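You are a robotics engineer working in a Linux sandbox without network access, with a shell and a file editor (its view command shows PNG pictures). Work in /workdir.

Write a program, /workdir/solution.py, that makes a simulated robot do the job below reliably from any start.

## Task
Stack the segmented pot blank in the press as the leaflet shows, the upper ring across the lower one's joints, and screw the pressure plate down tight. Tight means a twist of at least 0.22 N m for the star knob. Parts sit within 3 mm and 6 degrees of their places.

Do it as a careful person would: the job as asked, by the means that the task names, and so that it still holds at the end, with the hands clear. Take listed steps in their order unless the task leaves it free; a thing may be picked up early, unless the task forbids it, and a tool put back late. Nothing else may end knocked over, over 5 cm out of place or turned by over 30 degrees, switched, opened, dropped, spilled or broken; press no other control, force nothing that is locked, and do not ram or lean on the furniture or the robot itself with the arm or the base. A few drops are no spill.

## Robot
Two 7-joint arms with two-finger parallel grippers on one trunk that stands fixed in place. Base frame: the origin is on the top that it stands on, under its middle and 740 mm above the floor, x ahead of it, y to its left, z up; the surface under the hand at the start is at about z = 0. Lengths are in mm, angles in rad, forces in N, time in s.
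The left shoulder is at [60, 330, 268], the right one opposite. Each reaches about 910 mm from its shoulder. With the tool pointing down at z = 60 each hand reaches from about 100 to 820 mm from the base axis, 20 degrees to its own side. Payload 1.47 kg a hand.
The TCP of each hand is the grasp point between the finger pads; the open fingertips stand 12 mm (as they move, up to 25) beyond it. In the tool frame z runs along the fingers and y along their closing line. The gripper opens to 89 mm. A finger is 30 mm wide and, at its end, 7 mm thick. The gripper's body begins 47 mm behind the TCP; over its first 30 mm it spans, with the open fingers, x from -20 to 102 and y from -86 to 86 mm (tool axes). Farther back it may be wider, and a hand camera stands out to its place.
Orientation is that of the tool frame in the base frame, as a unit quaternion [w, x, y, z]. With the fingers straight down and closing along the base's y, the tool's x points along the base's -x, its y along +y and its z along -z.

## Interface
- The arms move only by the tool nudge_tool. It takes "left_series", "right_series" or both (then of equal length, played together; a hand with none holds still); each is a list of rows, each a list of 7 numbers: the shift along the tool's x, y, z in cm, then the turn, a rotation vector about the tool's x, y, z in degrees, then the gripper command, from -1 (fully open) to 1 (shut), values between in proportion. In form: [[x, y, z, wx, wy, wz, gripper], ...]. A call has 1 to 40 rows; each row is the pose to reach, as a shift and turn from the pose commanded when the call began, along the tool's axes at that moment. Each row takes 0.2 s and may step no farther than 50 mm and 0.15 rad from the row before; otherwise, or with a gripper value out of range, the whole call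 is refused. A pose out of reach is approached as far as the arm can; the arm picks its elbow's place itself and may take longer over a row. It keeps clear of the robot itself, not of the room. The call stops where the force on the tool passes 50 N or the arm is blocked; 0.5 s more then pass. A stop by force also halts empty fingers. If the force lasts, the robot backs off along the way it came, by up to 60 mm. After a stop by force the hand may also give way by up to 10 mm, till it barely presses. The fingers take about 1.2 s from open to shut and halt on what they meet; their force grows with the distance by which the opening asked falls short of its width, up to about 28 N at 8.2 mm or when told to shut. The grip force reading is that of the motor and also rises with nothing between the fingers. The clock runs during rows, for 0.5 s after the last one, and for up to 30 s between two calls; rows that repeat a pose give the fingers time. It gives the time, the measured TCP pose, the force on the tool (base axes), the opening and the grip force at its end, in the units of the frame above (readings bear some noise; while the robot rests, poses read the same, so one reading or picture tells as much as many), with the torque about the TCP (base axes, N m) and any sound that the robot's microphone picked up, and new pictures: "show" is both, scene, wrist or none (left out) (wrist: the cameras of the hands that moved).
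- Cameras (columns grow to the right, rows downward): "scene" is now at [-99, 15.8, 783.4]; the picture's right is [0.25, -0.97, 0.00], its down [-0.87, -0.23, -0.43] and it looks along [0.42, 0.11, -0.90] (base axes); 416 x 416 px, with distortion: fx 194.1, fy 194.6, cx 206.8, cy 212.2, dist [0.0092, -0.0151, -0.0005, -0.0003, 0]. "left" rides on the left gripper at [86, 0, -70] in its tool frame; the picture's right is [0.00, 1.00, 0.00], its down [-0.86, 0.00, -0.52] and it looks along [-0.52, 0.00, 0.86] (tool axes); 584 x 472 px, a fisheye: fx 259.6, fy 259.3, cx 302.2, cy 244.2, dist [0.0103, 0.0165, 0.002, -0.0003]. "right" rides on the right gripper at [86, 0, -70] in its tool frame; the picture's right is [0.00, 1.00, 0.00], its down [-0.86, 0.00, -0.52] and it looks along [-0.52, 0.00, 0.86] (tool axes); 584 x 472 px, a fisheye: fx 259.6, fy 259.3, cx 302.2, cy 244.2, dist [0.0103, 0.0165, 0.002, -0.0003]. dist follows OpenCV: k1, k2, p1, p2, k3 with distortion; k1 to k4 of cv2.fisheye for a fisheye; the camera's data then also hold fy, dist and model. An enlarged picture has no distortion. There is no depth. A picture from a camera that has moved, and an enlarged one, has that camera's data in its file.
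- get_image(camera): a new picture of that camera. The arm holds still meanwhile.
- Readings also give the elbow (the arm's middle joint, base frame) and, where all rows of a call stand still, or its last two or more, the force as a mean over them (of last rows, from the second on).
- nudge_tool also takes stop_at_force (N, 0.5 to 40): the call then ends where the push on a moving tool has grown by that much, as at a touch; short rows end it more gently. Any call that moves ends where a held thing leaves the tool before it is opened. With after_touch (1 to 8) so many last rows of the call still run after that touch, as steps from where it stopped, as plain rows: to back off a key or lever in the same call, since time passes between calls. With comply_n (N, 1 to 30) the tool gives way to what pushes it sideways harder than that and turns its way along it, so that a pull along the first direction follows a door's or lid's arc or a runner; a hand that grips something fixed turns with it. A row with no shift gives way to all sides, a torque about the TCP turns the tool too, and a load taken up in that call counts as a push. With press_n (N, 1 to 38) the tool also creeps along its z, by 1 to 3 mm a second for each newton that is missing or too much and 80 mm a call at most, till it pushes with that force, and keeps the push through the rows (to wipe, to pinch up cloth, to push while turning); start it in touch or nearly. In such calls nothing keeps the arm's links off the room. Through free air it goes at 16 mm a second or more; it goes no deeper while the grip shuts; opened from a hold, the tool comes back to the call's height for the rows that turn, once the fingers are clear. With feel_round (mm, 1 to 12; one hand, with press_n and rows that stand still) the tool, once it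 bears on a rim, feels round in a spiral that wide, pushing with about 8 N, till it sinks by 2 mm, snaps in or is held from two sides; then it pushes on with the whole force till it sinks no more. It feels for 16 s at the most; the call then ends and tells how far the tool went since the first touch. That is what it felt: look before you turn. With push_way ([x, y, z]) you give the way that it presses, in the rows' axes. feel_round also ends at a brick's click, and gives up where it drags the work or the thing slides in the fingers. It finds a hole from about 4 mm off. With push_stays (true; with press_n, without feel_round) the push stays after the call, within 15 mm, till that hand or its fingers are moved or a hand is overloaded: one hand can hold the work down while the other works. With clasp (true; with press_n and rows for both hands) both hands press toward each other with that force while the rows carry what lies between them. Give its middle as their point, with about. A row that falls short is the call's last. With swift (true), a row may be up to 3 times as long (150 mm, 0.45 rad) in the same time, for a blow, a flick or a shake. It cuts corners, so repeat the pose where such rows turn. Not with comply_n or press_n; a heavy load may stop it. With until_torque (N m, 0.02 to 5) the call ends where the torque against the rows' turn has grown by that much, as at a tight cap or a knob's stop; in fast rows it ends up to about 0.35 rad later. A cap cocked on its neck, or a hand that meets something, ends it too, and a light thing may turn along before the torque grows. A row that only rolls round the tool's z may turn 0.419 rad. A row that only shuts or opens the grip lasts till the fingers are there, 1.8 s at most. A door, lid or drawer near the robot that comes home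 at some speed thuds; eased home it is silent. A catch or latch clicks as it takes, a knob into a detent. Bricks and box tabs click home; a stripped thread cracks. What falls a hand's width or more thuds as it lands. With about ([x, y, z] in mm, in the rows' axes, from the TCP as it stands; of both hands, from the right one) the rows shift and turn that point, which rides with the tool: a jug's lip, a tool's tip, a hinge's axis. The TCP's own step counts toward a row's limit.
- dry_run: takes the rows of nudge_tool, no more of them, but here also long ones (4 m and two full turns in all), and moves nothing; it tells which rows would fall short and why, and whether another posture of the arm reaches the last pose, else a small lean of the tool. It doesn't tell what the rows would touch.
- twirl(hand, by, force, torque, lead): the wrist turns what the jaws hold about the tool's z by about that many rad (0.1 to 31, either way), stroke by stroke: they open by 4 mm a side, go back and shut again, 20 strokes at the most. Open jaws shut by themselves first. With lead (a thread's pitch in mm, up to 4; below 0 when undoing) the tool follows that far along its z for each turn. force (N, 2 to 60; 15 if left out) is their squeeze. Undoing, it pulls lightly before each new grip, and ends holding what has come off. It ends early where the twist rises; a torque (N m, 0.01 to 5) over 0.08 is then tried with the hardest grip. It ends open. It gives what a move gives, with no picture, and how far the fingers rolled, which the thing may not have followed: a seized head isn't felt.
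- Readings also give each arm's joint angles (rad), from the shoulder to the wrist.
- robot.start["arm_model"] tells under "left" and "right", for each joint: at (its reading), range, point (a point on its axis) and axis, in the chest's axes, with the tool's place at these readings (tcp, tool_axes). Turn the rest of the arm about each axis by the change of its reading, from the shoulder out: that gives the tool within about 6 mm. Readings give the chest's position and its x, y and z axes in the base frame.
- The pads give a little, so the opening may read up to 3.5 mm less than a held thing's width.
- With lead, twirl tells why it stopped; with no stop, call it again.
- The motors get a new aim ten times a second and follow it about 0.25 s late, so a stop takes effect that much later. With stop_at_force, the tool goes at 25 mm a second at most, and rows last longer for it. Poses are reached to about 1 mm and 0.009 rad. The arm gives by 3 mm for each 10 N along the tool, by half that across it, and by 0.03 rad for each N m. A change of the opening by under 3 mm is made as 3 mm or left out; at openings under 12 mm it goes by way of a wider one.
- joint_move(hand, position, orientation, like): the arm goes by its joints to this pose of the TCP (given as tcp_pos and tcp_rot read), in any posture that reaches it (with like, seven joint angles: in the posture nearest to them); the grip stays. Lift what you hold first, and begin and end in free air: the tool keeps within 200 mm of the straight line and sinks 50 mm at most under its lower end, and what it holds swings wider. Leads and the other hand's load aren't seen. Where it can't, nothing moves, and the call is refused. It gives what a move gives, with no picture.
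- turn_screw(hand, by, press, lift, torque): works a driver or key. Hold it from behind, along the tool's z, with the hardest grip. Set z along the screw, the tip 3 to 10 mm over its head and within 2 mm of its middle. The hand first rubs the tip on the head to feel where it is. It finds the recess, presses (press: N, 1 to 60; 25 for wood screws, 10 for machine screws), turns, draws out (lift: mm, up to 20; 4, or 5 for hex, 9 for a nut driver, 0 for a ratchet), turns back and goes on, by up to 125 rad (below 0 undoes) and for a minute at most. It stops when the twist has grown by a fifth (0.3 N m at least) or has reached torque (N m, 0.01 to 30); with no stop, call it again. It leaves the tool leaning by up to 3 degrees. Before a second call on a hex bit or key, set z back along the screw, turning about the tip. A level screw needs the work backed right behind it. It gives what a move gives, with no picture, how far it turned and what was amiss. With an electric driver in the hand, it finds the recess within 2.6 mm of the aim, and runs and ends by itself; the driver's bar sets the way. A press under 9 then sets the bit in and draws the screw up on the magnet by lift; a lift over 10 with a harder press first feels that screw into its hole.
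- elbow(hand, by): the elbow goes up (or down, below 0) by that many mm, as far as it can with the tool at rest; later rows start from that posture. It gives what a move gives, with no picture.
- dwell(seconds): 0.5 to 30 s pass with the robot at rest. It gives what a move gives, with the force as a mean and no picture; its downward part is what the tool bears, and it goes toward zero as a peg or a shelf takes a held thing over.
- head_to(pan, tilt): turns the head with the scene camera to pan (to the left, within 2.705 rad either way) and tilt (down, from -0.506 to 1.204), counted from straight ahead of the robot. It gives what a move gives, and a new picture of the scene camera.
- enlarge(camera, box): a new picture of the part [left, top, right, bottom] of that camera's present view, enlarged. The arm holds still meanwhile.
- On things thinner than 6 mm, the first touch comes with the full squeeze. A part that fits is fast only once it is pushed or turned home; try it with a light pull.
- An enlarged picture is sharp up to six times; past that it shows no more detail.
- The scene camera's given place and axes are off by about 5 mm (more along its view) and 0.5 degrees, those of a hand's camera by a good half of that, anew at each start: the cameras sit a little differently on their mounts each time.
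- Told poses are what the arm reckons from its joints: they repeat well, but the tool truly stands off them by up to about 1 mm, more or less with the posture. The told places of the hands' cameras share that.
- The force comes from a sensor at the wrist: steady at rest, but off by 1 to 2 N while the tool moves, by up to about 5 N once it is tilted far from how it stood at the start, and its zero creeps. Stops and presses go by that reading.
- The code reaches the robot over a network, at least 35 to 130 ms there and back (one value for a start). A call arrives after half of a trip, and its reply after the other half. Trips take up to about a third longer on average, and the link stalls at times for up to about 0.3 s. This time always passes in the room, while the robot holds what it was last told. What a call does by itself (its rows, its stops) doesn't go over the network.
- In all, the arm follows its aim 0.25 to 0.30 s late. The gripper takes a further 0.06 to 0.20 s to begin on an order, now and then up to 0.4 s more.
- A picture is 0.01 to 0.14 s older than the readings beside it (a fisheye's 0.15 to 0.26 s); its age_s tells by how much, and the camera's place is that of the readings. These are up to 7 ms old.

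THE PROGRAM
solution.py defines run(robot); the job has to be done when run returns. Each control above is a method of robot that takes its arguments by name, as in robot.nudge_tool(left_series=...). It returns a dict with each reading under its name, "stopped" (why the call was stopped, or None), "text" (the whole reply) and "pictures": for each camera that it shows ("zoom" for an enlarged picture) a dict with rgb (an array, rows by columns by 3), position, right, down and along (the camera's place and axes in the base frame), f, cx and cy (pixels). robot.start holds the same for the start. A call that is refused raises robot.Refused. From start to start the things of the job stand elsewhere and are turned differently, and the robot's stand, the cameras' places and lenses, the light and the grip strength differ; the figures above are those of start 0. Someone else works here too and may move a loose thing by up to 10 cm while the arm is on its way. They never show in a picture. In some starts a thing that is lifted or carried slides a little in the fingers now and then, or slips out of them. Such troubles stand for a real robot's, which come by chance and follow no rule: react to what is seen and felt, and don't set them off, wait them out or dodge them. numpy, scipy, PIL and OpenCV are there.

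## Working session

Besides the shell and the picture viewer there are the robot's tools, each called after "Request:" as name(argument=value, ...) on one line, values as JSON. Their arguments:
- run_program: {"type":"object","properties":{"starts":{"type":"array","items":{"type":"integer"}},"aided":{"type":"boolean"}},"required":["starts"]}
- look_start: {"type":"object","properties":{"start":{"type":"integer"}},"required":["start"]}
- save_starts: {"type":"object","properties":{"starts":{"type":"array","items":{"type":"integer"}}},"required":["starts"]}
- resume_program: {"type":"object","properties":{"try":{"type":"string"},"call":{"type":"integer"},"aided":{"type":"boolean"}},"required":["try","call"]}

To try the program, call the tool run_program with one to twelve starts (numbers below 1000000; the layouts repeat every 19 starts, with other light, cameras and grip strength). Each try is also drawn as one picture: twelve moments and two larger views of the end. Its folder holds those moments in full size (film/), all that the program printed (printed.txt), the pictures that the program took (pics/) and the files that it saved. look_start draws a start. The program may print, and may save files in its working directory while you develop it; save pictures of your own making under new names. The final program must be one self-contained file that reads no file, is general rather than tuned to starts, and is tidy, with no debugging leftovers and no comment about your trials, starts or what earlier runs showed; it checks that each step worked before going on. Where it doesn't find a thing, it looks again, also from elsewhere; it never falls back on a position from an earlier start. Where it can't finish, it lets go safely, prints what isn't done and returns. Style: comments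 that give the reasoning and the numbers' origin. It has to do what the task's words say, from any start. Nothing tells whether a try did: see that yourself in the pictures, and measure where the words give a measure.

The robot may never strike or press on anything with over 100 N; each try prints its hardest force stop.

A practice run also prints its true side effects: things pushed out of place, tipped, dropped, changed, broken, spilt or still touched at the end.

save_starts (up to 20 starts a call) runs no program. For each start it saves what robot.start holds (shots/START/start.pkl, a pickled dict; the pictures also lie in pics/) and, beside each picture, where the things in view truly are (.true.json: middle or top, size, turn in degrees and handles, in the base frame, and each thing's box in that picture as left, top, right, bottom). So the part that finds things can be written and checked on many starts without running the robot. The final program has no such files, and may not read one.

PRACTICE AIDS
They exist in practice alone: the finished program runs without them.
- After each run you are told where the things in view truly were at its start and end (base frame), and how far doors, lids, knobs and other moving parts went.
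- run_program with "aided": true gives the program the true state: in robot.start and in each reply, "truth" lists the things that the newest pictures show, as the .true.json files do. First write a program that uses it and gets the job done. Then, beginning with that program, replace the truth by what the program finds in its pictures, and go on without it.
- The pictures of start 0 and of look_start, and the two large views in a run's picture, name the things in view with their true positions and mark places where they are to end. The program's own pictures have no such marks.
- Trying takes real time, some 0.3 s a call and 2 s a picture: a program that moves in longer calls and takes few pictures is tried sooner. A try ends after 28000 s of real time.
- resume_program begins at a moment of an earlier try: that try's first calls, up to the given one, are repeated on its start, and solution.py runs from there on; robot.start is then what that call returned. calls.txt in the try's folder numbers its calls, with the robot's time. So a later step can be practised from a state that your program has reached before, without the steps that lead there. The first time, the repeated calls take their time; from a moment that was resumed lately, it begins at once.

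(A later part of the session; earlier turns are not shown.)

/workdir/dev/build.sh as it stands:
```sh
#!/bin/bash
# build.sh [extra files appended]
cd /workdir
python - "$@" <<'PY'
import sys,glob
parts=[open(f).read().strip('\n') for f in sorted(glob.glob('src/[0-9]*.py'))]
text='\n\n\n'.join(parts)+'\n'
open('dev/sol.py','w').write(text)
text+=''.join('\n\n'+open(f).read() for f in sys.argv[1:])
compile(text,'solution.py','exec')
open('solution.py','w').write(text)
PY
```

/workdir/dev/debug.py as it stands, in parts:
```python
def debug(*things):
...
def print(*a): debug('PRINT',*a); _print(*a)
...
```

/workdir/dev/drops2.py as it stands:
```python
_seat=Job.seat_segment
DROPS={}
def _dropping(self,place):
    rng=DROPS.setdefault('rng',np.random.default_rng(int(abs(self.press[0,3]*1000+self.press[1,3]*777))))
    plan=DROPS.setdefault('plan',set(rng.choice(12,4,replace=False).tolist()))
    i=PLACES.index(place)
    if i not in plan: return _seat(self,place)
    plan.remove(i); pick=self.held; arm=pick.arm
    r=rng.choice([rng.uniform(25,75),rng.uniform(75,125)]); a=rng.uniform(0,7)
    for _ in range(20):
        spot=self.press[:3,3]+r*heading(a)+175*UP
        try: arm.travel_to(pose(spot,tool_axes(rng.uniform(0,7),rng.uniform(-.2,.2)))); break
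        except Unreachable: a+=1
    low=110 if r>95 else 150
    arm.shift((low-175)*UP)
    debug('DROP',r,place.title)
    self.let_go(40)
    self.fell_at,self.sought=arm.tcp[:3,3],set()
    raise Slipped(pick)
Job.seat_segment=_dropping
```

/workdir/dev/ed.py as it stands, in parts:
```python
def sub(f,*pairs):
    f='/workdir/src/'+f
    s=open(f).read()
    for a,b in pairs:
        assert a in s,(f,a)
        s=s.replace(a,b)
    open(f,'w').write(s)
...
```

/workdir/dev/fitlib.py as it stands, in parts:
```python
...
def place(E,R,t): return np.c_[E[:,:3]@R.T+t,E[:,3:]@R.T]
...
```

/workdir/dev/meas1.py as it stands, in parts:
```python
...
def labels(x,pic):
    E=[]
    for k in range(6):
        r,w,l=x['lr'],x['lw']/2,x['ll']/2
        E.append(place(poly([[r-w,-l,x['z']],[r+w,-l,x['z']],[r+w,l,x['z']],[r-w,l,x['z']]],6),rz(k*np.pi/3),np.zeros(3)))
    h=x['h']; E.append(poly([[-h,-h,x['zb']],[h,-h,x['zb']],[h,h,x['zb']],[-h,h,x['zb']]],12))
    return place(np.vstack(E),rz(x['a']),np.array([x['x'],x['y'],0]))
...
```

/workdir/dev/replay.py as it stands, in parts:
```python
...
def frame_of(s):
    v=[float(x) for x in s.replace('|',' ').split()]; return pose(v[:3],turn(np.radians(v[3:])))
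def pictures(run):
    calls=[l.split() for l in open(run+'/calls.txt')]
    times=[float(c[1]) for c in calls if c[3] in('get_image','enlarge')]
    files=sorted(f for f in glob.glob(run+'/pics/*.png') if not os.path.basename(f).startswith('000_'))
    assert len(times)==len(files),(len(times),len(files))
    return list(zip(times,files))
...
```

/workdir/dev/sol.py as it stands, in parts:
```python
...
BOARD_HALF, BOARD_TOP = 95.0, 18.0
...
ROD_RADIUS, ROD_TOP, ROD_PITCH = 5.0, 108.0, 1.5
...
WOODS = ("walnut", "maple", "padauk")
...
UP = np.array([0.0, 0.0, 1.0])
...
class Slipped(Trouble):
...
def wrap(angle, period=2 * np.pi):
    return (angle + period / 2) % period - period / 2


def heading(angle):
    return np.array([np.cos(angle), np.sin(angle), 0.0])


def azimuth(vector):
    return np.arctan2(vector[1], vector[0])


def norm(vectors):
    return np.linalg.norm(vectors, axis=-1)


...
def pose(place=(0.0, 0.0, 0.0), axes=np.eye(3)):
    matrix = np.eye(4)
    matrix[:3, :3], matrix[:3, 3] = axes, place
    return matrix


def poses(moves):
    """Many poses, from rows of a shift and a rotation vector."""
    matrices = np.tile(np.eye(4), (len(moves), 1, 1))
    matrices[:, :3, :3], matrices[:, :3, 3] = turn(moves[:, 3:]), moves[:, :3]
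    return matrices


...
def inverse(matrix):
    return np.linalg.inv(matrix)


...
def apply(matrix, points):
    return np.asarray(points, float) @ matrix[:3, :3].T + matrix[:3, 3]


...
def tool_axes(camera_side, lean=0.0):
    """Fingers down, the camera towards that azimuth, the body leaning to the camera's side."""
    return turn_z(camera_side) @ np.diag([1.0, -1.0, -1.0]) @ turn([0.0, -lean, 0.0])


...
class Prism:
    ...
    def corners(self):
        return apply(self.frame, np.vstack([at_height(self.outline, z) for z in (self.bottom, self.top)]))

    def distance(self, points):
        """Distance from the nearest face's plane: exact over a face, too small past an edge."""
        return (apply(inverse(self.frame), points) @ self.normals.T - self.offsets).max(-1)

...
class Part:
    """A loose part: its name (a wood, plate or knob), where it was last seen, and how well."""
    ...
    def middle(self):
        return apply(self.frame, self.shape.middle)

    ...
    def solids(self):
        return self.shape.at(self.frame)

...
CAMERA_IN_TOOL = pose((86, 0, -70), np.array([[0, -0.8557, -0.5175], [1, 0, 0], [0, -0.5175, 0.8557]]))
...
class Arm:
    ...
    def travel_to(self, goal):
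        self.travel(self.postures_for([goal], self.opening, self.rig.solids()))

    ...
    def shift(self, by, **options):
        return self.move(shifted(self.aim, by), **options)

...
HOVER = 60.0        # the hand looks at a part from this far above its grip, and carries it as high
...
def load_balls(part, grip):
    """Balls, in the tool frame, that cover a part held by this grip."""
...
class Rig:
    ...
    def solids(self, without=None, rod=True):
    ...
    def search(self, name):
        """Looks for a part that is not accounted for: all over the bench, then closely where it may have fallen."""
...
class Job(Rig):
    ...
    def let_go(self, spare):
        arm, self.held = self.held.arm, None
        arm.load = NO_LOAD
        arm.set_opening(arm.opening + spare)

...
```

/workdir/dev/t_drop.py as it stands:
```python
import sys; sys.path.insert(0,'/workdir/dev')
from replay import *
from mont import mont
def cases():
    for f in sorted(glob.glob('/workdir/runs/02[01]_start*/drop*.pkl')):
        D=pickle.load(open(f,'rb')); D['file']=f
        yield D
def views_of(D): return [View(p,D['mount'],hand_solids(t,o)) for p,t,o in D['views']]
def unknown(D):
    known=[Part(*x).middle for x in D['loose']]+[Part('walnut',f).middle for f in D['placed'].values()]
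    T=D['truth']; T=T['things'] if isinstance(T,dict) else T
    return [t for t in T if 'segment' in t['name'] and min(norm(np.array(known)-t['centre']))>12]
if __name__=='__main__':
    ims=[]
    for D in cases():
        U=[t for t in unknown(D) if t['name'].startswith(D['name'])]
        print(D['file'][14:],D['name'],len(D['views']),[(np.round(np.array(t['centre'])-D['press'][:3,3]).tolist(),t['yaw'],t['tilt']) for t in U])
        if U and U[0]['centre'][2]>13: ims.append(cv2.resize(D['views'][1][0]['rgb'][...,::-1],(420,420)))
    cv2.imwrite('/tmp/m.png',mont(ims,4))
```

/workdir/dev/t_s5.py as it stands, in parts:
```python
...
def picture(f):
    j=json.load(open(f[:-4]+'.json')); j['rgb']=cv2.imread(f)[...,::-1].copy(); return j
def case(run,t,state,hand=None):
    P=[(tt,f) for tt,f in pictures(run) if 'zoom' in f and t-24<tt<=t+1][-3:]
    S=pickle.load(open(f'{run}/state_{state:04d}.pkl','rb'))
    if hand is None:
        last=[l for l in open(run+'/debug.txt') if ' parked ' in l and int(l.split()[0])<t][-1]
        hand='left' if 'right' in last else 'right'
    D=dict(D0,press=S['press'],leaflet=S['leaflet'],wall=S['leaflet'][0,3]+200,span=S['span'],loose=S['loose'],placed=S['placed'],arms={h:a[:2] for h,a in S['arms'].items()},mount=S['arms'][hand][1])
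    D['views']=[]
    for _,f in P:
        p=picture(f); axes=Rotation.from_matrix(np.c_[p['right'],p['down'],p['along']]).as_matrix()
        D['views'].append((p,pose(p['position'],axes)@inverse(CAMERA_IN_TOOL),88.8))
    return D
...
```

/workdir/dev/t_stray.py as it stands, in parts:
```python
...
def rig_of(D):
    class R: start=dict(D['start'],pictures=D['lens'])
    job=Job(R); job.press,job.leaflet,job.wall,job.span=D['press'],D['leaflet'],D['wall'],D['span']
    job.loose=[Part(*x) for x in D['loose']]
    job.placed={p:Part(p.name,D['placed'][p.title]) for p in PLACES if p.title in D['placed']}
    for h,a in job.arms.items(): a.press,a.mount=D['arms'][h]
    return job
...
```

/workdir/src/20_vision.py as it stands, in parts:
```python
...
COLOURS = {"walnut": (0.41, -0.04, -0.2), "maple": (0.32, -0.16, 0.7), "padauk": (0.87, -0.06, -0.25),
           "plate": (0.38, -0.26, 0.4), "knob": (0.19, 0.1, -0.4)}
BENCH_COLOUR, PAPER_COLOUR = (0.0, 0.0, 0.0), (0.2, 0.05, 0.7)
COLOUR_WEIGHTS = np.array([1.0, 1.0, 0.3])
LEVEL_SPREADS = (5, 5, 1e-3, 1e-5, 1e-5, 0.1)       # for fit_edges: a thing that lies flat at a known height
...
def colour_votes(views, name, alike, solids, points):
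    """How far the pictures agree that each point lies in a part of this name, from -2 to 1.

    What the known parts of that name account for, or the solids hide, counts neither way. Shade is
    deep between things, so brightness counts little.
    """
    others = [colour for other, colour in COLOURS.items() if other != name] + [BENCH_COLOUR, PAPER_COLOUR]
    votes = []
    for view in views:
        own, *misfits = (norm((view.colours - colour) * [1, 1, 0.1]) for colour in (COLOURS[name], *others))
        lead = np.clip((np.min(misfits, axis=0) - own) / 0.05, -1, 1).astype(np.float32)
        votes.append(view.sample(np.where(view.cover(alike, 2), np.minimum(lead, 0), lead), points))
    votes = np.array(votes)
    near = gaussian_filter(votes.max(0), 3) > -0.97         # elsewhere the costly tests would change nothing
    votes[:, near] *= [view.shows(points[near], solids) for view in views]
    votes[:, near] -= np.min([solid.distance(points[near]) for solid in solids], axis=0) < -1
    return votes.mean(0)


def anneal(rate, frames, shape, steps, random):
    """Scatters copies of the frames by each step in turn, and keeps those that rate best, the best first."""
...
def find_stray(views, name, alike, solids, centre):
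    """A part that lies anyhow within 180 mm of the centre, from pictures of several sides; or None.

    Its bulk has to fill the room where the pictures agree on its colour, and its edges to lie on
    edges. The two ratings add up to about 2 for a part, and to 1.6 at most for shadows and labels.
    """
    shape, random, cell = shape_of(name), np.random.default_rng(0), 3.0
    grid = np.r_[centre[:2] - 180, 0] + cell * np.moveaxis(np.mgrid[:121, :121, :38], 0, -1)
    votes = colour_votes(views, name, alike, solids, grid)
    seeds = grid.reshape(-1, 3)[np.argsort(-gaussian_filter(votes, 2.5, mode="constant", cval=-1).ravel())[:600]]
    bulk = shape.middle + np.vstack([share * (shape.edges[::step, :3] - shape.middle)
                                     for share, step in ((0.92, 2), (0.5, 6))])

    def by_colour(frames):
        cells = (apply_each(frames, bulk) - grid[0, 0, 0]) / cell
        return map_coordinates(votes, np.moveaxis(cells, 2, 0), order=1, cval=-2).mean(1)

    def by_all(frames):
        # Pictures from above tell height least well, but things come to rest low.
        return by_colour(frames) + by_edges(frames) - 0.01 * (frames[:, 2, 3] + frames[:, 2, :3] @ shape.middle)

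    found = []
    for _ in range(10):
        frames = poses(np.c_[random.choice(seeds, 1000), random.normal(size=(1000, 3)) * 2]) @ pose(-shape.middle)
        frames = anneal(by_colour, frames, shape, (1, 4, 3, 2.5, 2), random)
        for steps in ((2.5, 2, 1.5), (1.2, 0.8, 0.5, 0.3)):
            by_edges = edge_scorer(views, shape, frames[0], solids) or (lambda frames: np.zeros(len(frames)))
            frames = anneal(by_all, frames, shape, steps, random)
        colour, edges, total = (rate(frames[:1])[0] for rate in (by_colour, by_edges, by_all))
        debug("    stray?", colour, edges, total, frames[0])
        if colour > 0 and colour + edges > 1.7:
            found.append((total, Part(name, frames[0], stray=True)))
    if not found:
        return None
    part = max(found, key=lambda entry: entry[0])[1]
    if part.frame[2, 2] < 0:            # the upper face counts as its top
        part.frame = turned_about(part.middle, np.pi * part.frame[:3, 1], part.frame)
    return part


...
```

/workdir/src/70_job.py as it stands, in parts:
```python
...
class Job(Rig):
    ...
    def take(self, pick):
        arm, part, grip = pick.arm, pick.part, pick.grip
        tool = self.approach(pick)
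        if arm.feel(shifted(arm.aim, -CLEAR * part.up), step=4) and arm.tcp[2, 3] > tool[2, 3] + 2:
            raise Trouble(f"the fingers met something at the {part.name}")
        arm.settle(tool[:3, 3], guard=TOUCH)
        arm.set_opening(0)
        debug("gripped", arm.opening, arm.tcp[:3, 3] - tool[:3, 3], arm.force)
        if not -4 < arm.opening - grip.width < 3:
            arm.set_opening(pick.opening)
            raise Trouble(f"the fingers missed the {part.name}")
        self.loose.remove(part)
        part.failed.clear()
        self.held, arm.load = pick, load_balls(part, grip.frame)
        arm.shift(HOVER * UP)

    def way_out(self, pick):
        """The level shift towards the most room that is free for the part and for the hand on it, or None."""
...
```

```bash
cd /workdir; for f in runs/0*_start*/debug.txt; do awk -v f=$f '/ gripped /{g=$1} / DROP /{d=$1} / line up /{l=$1; ll=$0} /slipped out/{ if ($1-d>3) print f, "t="$1, "since grip", $1-g, (l>g?"after line up":""), $(NF-5)}' $f; done | sed 's/runs\///; s/\/debug.txt//'; echo; grep -h "line up" runs/01[0-9]_start*/debug.txt runs/02*_start*/debug.txt | awk -F'[(|]' '{split($2,a," "); if (a[3]>3||a[3]<-3) print}' | wc -l;  grep -h "line up" runs/01[0-9]_start*/debug.txt runs/02*_start*/debug.txt | wc -l
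```

```text
013_start1 t=251 since grip 2  padauk
013_start1 t=488 since grip 2  padauk
018_start1 t=273 since grip 1  padauk
018_start1 t=693 since grip 3  knob
018_start2 t=513 since grip 3  padauk
018_start5 t=461 since grip 3  maple
018_start6 t=617 since grip 1  padauk
019_start20 t=342 since grip 4  walnut
019_start22 t=634 since grip 4  plate
022_start5 t=276 since grip 3  padauk
022_start5 t=426 since grip 3  walnut

19
590
```

```bash
cd /workdir; cat > /tmp/sl.py <<'EOF'
import sys; sys.path.insert(0,'/workdir/dev')
from t_s5 import *
for f in sorted(glob.glob('runs/0*_start*/debug.txt')):
    run=os.path.dirname(f); d=-9; pick=None; press=None
    for l in open(f):
        w=l.split()
        if len(w)<2 or not w[0].isdigit(): continue
        t=int(w[0])
        if w[1]=='calibrated': press=frame_of(re.search(r'\((.*?)\)',l)[1])
        if w[1]=='pick': pick=frame_of(re.findall(r'\((.*?)\)',l)[-1])
        if w[1]=='DROP': d=t
        if 'slipped out' in l and t-d>3:
            try: tt,g=next(p for p in pictures(run) if p[0]>t)
            except Exception as e: print(run,e); continue
            p=picture(g); axes=Rotation.from_matrix(np.c_[p['right'],p['down'],p['along']]).as_matrix()
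            tcp=(pose(p['position'],axes)@inverse(CAMERA_IN_TOOL))[:3,3]
            print(run,w[-6],'dt %.0f'%(tt-t),'from pick %.0f'%norm((tcp-pick[:3,3])[:2]),'to press %.0f'%norm((tcp-press[:3,3])[:2]),'pick-press %.0f'%norm((pick-press)[:2,3]),'z %.0f'%tcp[2])
EOF
python /tmp/sl.py
```

```text
runs/013_start1 padauk dt 4 from pick 5 to press 347 pick-press 343 z 110
runs/013_start1 padauk dt 3 from pick 108 to press 108 pick-press 179 z 132
runs/018_start1 padauk dt 5 from pick 5 to press 347 pick-press 342 z 149
runs/018_start1 knob dt 4 from pick 109 to press 320 pick-press 353 z 150
runs/018_start2 padauk dt 5 from pick 219 to press 278 pick-press 446 z 149
runs/018_start5 maple dt 4 from pick 147 to press 332 pick-press 448 z 150
runs/018_start6 padauk dt 4 from pick 27 to press 144 pick-press 122 z 149
runs/019_start20 walnut dt 4 from pick 77 to press 117 pick-press 192 z 150
runs/019_start22 plate dt 4 from pick 192 to press 246 pick-press 423 z 197
runs/022_start5 padauk dt 4 from pick 86 to press 149 pick-press 235 z 146
runs/022_start5 walnut dt 4 from pick 78 to press 150 pick-press 226 z 160
```

```bash
cd /workdir; cp -r src dev/src_022; cat dev/ed.py; python - <<'EOF'
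import sys; sys.path.insert(0,'dev')
from ed import *
sub('20_vision.py',
('''BENCH_COLOUR, PAPER_COLOUR = (0.0, 0.0, 0.0), (0.2, 0.05, 0.7)
''','''BENCH_COLOUR, PAPER_COLOUR, BOARD_COLOUR = (0.0, 0.0, 0.0), (0.2, 0.05, 0.7), (0.4, -0.2, 0.3)
SHADE = np.array([0.04, -0.1, -0.8])        # a side face is that much darker and, having no sheen, warmer than a top
'''),
('''    What the known parts of that name account for, or the solids hide, counts neither way. Shade is
    deep between things, so brightness counts little.
    """
    others = [colour for other, colour in COLOURS.items() if other != name] + [BENCH_COLOUR, PAPER_COLOUR]
    votes = []
    for view in views:
        own, *misfits = (norm((view.colours - colour) * [1, 1, 0.1]) for colour in (COLOURS[name], *others))
        lead = np.clip((np.min(misfits, axis=0) - own) / 0.05, -1, 1).astype(np.float32)
''','''    What the known parts of that name account for, or the solids hide, counts neither way. Shade is
    deep between things, so brightness counts little.
    """
    shades = {key: colour + np.outer((0, 0.5, 1) if key in WOODS else 0, SHADE) for key, colour in COLOURS.items()}
    own, others = shades.pop(name), np.vstack([*shades.values(), BENCH_COLOUR, PAPER_COLOUR, BOARD_COLOUR])
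    votes = []
    for view in views:
        to_own, to_others = (np.min([norm((view.colours - colour) * [1, 1, 0.15]) for colour in colours], axis=0)
                             for colours in (own, others))
        lead = np.clip((to_others - to_own) / 0.05, -1, 1).astype(np.float32)
'''))
sub('70_job.py',('''        self.held, arm.load = pick, load_balls(part, grip.frame)
        arm.shift(HOVER * UP)

    def way_out''','''        self.held, arm.load = pick, load_balls(part, grip.frame)
        arm.shift((ROD_TOP if part.middle[2] > BOARD_TOP else HOVER) * UP)      # out of the press, past the rod's tip

    def way_out'''))
EOF
dev/build.sh dev/debug.py dev/drops2.py
cat > dev/t_s7.py <<'EOF'
import sys; sys.path.insert(0,'/workdir/dev')
from t_s5 import *
LOG=[]
sol.debug=lambda *a:LOG.append(a[1:])
def describe(f,t):
    p=Part('walnut',f); return 'err %s yaw %.0f tilt %.0f/%s'%(np.round(p.middle-t['centre'],1),np.degrees(wrap(azimuth(f[:3,0])-np.radians(t['yaw']),np.pi)),np.degrees(np.arccos(abs(f[2,2]))),min(t['tilt'],180-t['tilt']))
def all_cases():
    for run,t,st,c,yaw,tilt in (('runs/022_start3',520,568,(300,202,52),-32,90),('runs/022_start3',737,784,(300,202,52),-32,90),('runs/022_start12',983,1029,(303,11,51),-146,0),('runs/022_start12',1006,1029,(303,11,51),-146,0)):
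        D=case(run,t,st); D['file']='runs/'*3+'xxx'+run+'_%d.pkl'%t; D['name']='walnut'; D['truth']=[dict(name='walnut segment',centre=c,yaw=yaw,tilt=tilt)]
        yield D
    yield from cases()
part=int(sys.argv[1])
for i,D in enumerate(all_cases()):
    if i%2!=part: continue
    job=rig_of(D); V=views_of(D)
    for name in WOODS:
        U=[t for t in unknown(D) if t['name'].startswith(name)]
        if U and (name!=D['name'] or np.abs(np.array(U[0]['centre'])-job.press[:3,3]).max()>162 or len(U)>1): continue
        if not U and name=='padauk': continue
        same=[s for p in [*job.loose,*job.placed.values()] if p.name==name for s in p.solids()]; t0=time.time()
        LOG.clear()
        p=find_stray(V,name,same,job.solids(),job.press[:3,3])
        b=max(LOG,key=lambda l:l[2]-9*(l[0]<0))
        if U or b[0]+b[1]>1.3 and b[0]>-.1: print('POS' if U else 'neg',name,D['file'][18:-4],'z',U and U[0]['centre'][2],'%.2f col %.2f edge %.2f'%(b[0]+b[1],b[0],b[1]),(describe(b[3],U[0]) if U else (Part(name,b[3]).middle-job.press[:3,3]).round()),sum(l[2]>b[2]-.05 for l in LOG),flush=True)
EOF
(OMP_NUM_THREADS=1 python dev/t_s7.py 0 > /tmp/a0.txt 2>&1 & OMP_NUM_THREADS=1 python dev/t_s7.py 1 > /tmp/a1.txt 2>&1; wait); cat /tmp/a0.txt /tmp/a1.txt | sort
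```

```text
def sub(f,*pairs):
    f='/workdir/src/'+f
    s=open(f).read()
    for a,b in pairs:
        assert a in s,(f,a)
        s=s.replace(a,b)
    open(f,'w').write(s)
def between(f,a,b,new):
    f='/workdir/src/'+f
    s=open(f).read(); i=s.index(a); j=len(s) if b is None else s.index(b,i)
    open(f,'w').write(s[:i]+new+s[j:])
POS maple start0/drop1 z 12.0 2.78 col 0.70 edge 2.08 err [-1.  -1.2  0.5] yaw 0 tilt 84/90 3
POS maple start1/drop1 z 11.0 3.07 col 0.86 edge 2.22 err [-0.  -0.1 -0.3] yaw 0 tilt 3/0 5
POS maple start12/drop0 z 12.0 2.71 col 0.90 edge 1.81 err [-0.5  1.9  2.9] yaw 0 tilt 75/90 9
POS maple start13/drop1 z 12.0 2.80 col 0.81 edge 1.99 err [-1.1  1.  -0.3] yaw 0 tilt 87/90 9
POS maple start3/drop0 z 45.0 2.25 col 0.45 edge 1.80 err [-0.1  0.2 -0.9] yaw 1 tilt 57/58 8
POS maple start5/drop2 z 11.0 2.90 col 0.88 edge 2.02 err [-1.   1.1 -0.6] yaw 1 tilt 1/0 6
POS maple start7/drop1 z 34.0 2.25 col 0.74 edge 1.51 err [ 1.2 -0.2 -0.7] yaw 0 tilt 89/90 8
POS maple start8/drop1 z 11.0 3.02 col 0.67 edge 2.36 err [ 0.3  0.5 -0.7] yaw -0 tilt 2/0 8
POS maple start9/drop2 z 12.0 2.42 col 0.72 edge 1.70 err [ 0.8 -0.8  0.1] yaw 0 tilt 89/90 3
POS padauk start0/drop2 z 45.0 2.09 col 0.75 edge 1.34 err [-0.2 -0.5 -1.1] yaw -1 tilt 83/81 8
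POS padauk start13/drop0 z 34.0 2.36 col 0.87 edge 1.49 err [ 0.2 -1.2 -1.8] yaw -0 tilt 89/90 8
POS padauk start3/drop2 z 11.0 2.43 col 0.73 edge 1.70 err [ 0.  -0.4 -0.7] yaw 1 tilt 2/0 7
POS padauk start7/drop0 z 12.0 2.43 col 0.90 edge 1.53 err [ 1.2 -1.3 -0.2] yaw -0 tilt 86/90 3
POS padauk start8/drop2 z 11.0 1.74 col 0.03 edge 1.71 err [ 1.2 -0.7  2.3] yaw 1 tilt 12/0 2
POS padauk start9/drop1 z 51.0 2.34 col 0.75 edge 1.59 err [ 0.  -0.3 -0.2] yaw -1 tilt 2/0 9
POS walnut runs/022_start12_1006 z 51 1.73 col 0.38 edge 1.36 err [1.4 0.  0. ] yaw -0 tilt 1/0 5
POS walnut runs/022_start12_983 z 51 1.69 col 0.33 edge 1.35 err [ 1.5  0.1 -0.6] yaw -1 tilt 2/0 3
POS walnut runs/022_start3_520 z 52 1.31 col 0.23 edge 1.08 err [16.3 -8.8 -1.3] yaw 21 tilt 80/90 4
POS walnut runs/022_start3_737 z 52 1.43 col 0.20 edge 1.22 err [ 1.5 -0.2 -1. ] yaw -2 tilt 89/90 4
POS walnut start1/drop0 z 11.0 2.36 col 0.78 edge 1.57 err [ 0.3 -0.2 -0.1] yaw 0 tilt 1/0 9
POS walnut start13/drop2 z 34.0 2.15 col 0.79 edge 1.36 err [-0.4  1.1 -2. ] yaw -0 tilt 88/90 8
POS walnut start3/drop1 z 12.0 2.28 col 0.88 edge 1.40 err [-0.1 -0.1 -0.5] yaw 1 tilt 88/90 6
POS walnut start5/drop1 z 51.0 2.03 col 0.73 edge 1.31 err [0.3 0.5 0.3] yaw 1 tilt 1/0 9
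POS walnut start8/drop0 z 11.0 2.50 col 0.91 edge 1.59 err [ 0.9 -0.5 -1.4] yaw -0 tilt 1/0 10
POS walnut start9/drop0 z 12.0 2.25 col 0.82 edge 1.43 err [ 0.3  1.2 -0.3] yaw 0 tilt 87/90 8
neg maple runs/022_start12_1006 z [] 1.66 col 0.01 edge 1.64 [166.  82.  50.] 2
neg maple start13/drop0 z [] 1.42 col 0.23 edge 1.19 [157. 106.  40.] 1
neg maple start8/drop0 z [] 1.85 col -0.08 edge 1.93 [164. 147.  87.] 1
```

```bash
cd /workdir; python - <<'EOF'
import sys; sys.path.insert(0,'dev')
from ed import *
sub('20_vision.py',
('''    Its bulk has to fill the room where the pictures agree on its colour, and its edges to lie on
    edges. The two ratings add up to about 2 for a part, and to 1.6 at most for shadows and labels.
''','''    Its bulk has to fill the room where the pictures agree on its colour, its edges to lie on edges,
    and it has to rest on something. The two ratings add up to about 2 for a part, to 1.4 for walnut
    that lies on walnut, and to less for shadows and labels.
'''),
('''        frames = poses(np.c_[random.choice(seeds, 1000), random.normal(size=(1000, 3)) * 2]) @ pose(-shape.middle)
        frames = anneal(by_colour, frames, shape, (1, 4, 3, 2.5, 2), random)
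''','''        frames = poses(np.c_[random.choice(seeds, 1000), random.normal(size=(1000, 3)) * 2]) @ pose(-shape.middle)
        frames = anneal(by_colour, frames, shape, (1, 4, 3, 2.5, 2), random)
'''),
('''        debug("    stray?", colour, edges, total, frames[0])
        if colour > 0 and colour + edges > 1.7:
''','''        outline = apply(frames[0], shape.edges[:, :3])
        gap = min(outline[:, 2].min(), *(solid.distance(outline).min() for solid in solids))
        debug("    stray?", colour, edges, total, frames[0], gap)
        if colour > 0 and colour + edges > 1.3 and gap < 5:
'''))
EOF
dev/build.sh dev/debug.py dev/drops2.py
sed -i 's/l\[2\]-9\*(l\[0\]<0))/l[2]-9*(l[0]<0 or l[4]>5))/; s/b\[0\]+b\[1\]>1.3 and b\[0\]>-.1/b[0]+b[1]>1.0 and b[0]>-.1 and b[4]<5/' dev/t_s7.py
(OMP_NUM_THREADS=1 python dev/t_s7.py 0 > /tmp/a0.txt 2>&1 & OMP_NUM_THREADS=1 python dev/t_s7.py 1 > /tmp/a1.txt 2>&1; wait); cat /tmp/a0.txt /tmp/a1.txt | sort | grep -v "POS.* 2\.[0-9][0-9] col"; python dev/t_s5.py
```

```text
POS maple start1/drop1 z 11.0 3.07 col 0.86 edge 2.22 err [-0.  -0.1 -0.3] yaw 0 tilt 3/0 5
POS maple start8/drop1 z 11.0 3.02 col 0.67 edge 2.36 err [ 0.3  0.5 -0.7] yaw -0 tilt 2/0 8
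POS padauk start8/drop2 z 11.0 1.74 col 0.03 edge 1.71 err [ 1.2 -0.7  2.3] yaw 1 tilt 12/0 2
POS walnut runs/022_start12_1006 z 51 1.73 col 0.38 edge 1.36 err [1.4 0.  0. ] yaw -0 tilt 1/0 5
POS walnut runs/022_start12_983 z 51 1.69 col 0.33 edge 1.35 err [ 1.5  0.1 -0.6] yaw -1 tilt 2/0 3
POS walnut runs/022_start3_520 z 52 1.31 col 0.23 edge 1.08 err [16.3 -8.8 -1.3] yaw 21 tilt 80/90 4
POS walnut runs/022_start3_737 z 52 1.43 col 0.20 edge 1.22 err [ 1.5 -0.2 -1. ] yaw -2 tilt 89/90 4
neg maple start1/drop0 z [] 1.15 col 0.18 edge 0.97 [170. 143.  38.] 3
neg maple start13/drop0 z [] 1.42 col 0.23 edge 1.19 [157. 106.  40.] 1
neg maple start15/drop0 z [] 1.18 col 0.18 edge 1.00 [151. -54.  50.] 5
neg maple start15/drop1 z [] 1.13 col 0.15 edge 0.98 [153. -57.  47.] 5
neg maple start7/drop0 z [] 1.20 col 0.10 edge 1.09 [169. 123.  35.] 7
    stray? 0.25492105 1.0582212 0.79 [300.7 201.7  52.4] 0.01
    stray? 0.17671245 0.99381936 0.71 [320.  191.6  46.2] -4.01
    stray? 0.19287348 0.99570787 0.71 [319.3 191.7  47.8] -3.61
    stray? 0.20095275 0.996569 0.71 [318.8 191.7  48.6] -3.07
    stray? 0.27288353 1.0407947 0.78 [303.  201.1  53.2] -0.84
    stray? 0.18002586 0.99967283 0.72 [320.  191.7  46.3] -3.91
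    stray? 0.22661395 1.0803167 0.8 [316.3 193.2  50.7] -4.87
    stray? 0.19049805 0.90406686 0.63 [319.9 192.2  46.4] -3.74
    stray? 0.18912716 0.9958908 0.71 [319.2 191.5  47.4] -3.73
    stray? 0.23665094 1.0792115 0.8 [300.  202.   51.9] -0.67
<sol.Part object at 0x7f3896dc3bd0>
```

```bash
cd /workdir; python - <<'EOF'
import sys; sys.path.insert(0,'dev')
from ed import *
sub('20_vision.py',
('''        gap = min(outline[:, 2].min(), *(solid.distance(outline).min() for solid in solids))
''','''        gap = abs(min(outline[:, 2].min(), *(solid.distance(outline).min() for solid in bearers)))
'''),
('''    found = []
    for _ in range(10):
''','''    found, bearers = [], [solid for solid in solids if solid.corners()[:, 2].max() <= ROD_TOP]      # not the leaflet
    for _ in range(10):
'''),
('''found.append((total, Part(name, frames[0], stray=True)))''','''found.append((total - 0.02 * gap, Part(name, frames[0], stray=True)))'''))
EOF
dev/build.sh dev/debug.py dev/drops2.py
sed -i 's/l\[2\]-9\*(/l[2]-.02*l[4]-9*(/' dev/t_s7.py
(OMP_NUM_THREADS=1 python dev/t_s7.py 0 > /tmp/a0.txt 2>&1 & OMP_NUM_THREADS=1 python dev/t_s7.py 1 > /tmp/a1.txt 2>&1; wait); cat /tmp/a0.txt /tmp/a1.txt | sort 
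```

```text
POS maple start0/drop1 z 12.0 2.78 col 0.70 edge 2.08 err [-1.  -1.2  0.5] yaw 0 tilt 84/90 3
POS maple start1/drop1 z 11.0 3.07 col 0.86 edge 2.22 err [-0.  -0.1 -0.3] yaw 0 tilt 3/0 5
POS maple start12/drop0 z 12.0 2.71 col 0.90 edge 1.81 err [-0.5  1.9  2.9] yaw 0 tilt 75/90 9
POS maple start13/drop1 z 12.0 2.80 col 0.81 edge 1.99 err [-1.2  0.7 -0.1] yaw 0 tilt 88/90 9
POS maple start3/drop0 z 45.0 2.25 col 0.45 edge 1.80 err [-0.1  0.2 -0.9] yaw 1 tilt 57/58 8
POS maple start5/drop2 z 11.0 2.90 col 0.88 edge 2.02 err [-1.   1.1 -0.6] yaw 1 tilt 1/0 6
POS maple start7/drop1 z 34.0 2.24 col 0.73 edge 1.51 err [ 1.1 -0.2 -1.1] yaw 0 tilt 89/90 8
POS maple start8/drop1 z 11.0 3.02 col 0.67 edge 2.36 err [ 0.3  0.5 -0.7] yaw -0 tilt 2/0 8
POS maple start9/drop2 z 12.0 2.42 col 0.72 edge 1.70 err [ 0.8 -0.8  0.1] yaw 0 tilt 89/90 3
POS padauk start0/drop2 z 45.0 2.08 col 0.74 edge 1.35 err [-0.2 -0.6 -1.3] yaw -0 tilt 84/81 8
POS padauk start13/drop0 z 34.0 2.36 col 0.87 edge 1.49 err [ 0.1 -0.6 -1.9] yaw -0 tilt 90/90 8
POS padauk start3/drop2 z 11.0 2.44 col 0.74 edge 1.69 err [-0.3 -0.   0.1] yaw 0 tilt 2/0 7
POS padauk start7/drop0 z 12.0 2.43 col 0.90 edge 1.53 err [ 1.2 -1.3 -0.2] yaw -0 tilt 86/90 3
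POS padauk start8/drop2 z 11.0 1.74 col 0.03 edge 1.71 err [ 1.2 -0.7  2.3] yaw 1 tilt 12/0 2
POS padauk start9/drop1 z 51.0 2.34 col 0.75 edge 1.59 err [ 0.  -0.3 -0.2] yaw -1 tilt 2/0 9
POS walnut runs/022_start12_1006 z 51 1.73 col 0.37 edge 1.36 err [ 1.1  0.1 -0. ] yaw -1 tilt 1/0 5
POS walnut runs/022_start12_983 z 51 1.69 col 0.33 edge 1.35 err [ 1.5  0.1 -0.6] yaw -1 tilt 2/0 3
POS walnut runs/022_start3_520 z 52 1.31 col 0.25 edge 1.06 err [ 0.7 -0.3  0.4] yaw -1 tilt 88/90 4
POS walnut runs/022_start3_737 z 52 1.43 col 0.20 edge 1.22 err [ 1.5 -0.2 -1. ] yaw -2 tilt 89/90 4
POS walnut start1/drop0 z 11.0 2.35 col 0.79 edge 1.56 err [ 0.7 -0.  -0. ] yaw -0 tilt 1/0 9
POS walnut start13/drop2 z 34.0 2.15 col 0.79 edge 1.36 err [-0.4  1.1 -2. ] yaw -0 tilt 88/90 8
POS walnut start3/drop1 z 12.0 2.28 col 0.88 edge 1.40 err [-0.1 -0.1 -0.5] yaw 1 tilt 88/90 6
POS walnut start5/drop1 z 51.0 2.03 col 0.73 edge 1.31 err [0.3 0.5 0.3] yaw 1 tilt 1/0 9
POS walnut start8/drop0 z 11.0 2.50 col 0.91 edge 1.59 err [ 0.9 -0.6 -1.5] yaw -0 tilt 0/0 10
POS walnut start9/drop0 z 12.0 2.25 col 0.82 edge 1.43 err [ 0.3  1.2 -0.3] yaw 0 tilt 87/90 8
```

```bash
cd /workdir; python - <<'EOF'
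import sys; sys.path.insert(0,'dev')
from ed import *
sub('20_vision.py',
('''colour + edges > 1.3 and''','''colour + edges > 1.2 and'''),
('''add up to about 2 for a part, to 1.4 for walnut
    that lies on walnut, and to less for shadows and labels.''','''add up to 2 or more for a part, to 1.4 for
    walnut that lies on walnut, and to under 1 for shadows and labels.'''))
EOF
cat > dev/drops3.py <<'EOF'
DROPS={}
def _dropper(seat):
  def _dropping(self,place):
    rng=DROPS.setdefault('rng',np.random.default_rng(int(abs(self.press[0,3]*1000+self.press[1,3]*777))))
    if place in DROPS: return seat(self,place)
    DROPS[place]=1; pick=self.held; arm=pick.arm
    r=rng.uniform(40,170); a=azimuth(arm.tcp[:3,3]-self.press[:3,3])
    for _ in range(20):
        spot=self.press[:3,3]+r*heading(a)+185*UP
        try: arm.travel_to(pose(spot,tool_axes(rng.uniform(0,7),rng.uniform(-.1,.1)))); break
        except Unreachable: a+=.3
    debug('DROP',r,place.title)
    self.let_go(30)
    self.fell_at,self.sought=arm.tcp[:3,3],set()
    raise Slipped(pick)
  return _dropping
Job.seat_plate=_dropper(Job.seat_plate)
Job.seat_knob=_dropper(Job.seat_knob)
EOF
dev/build.sh dev/debug.py dev/drops3.py
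```

```text
(no output)
```

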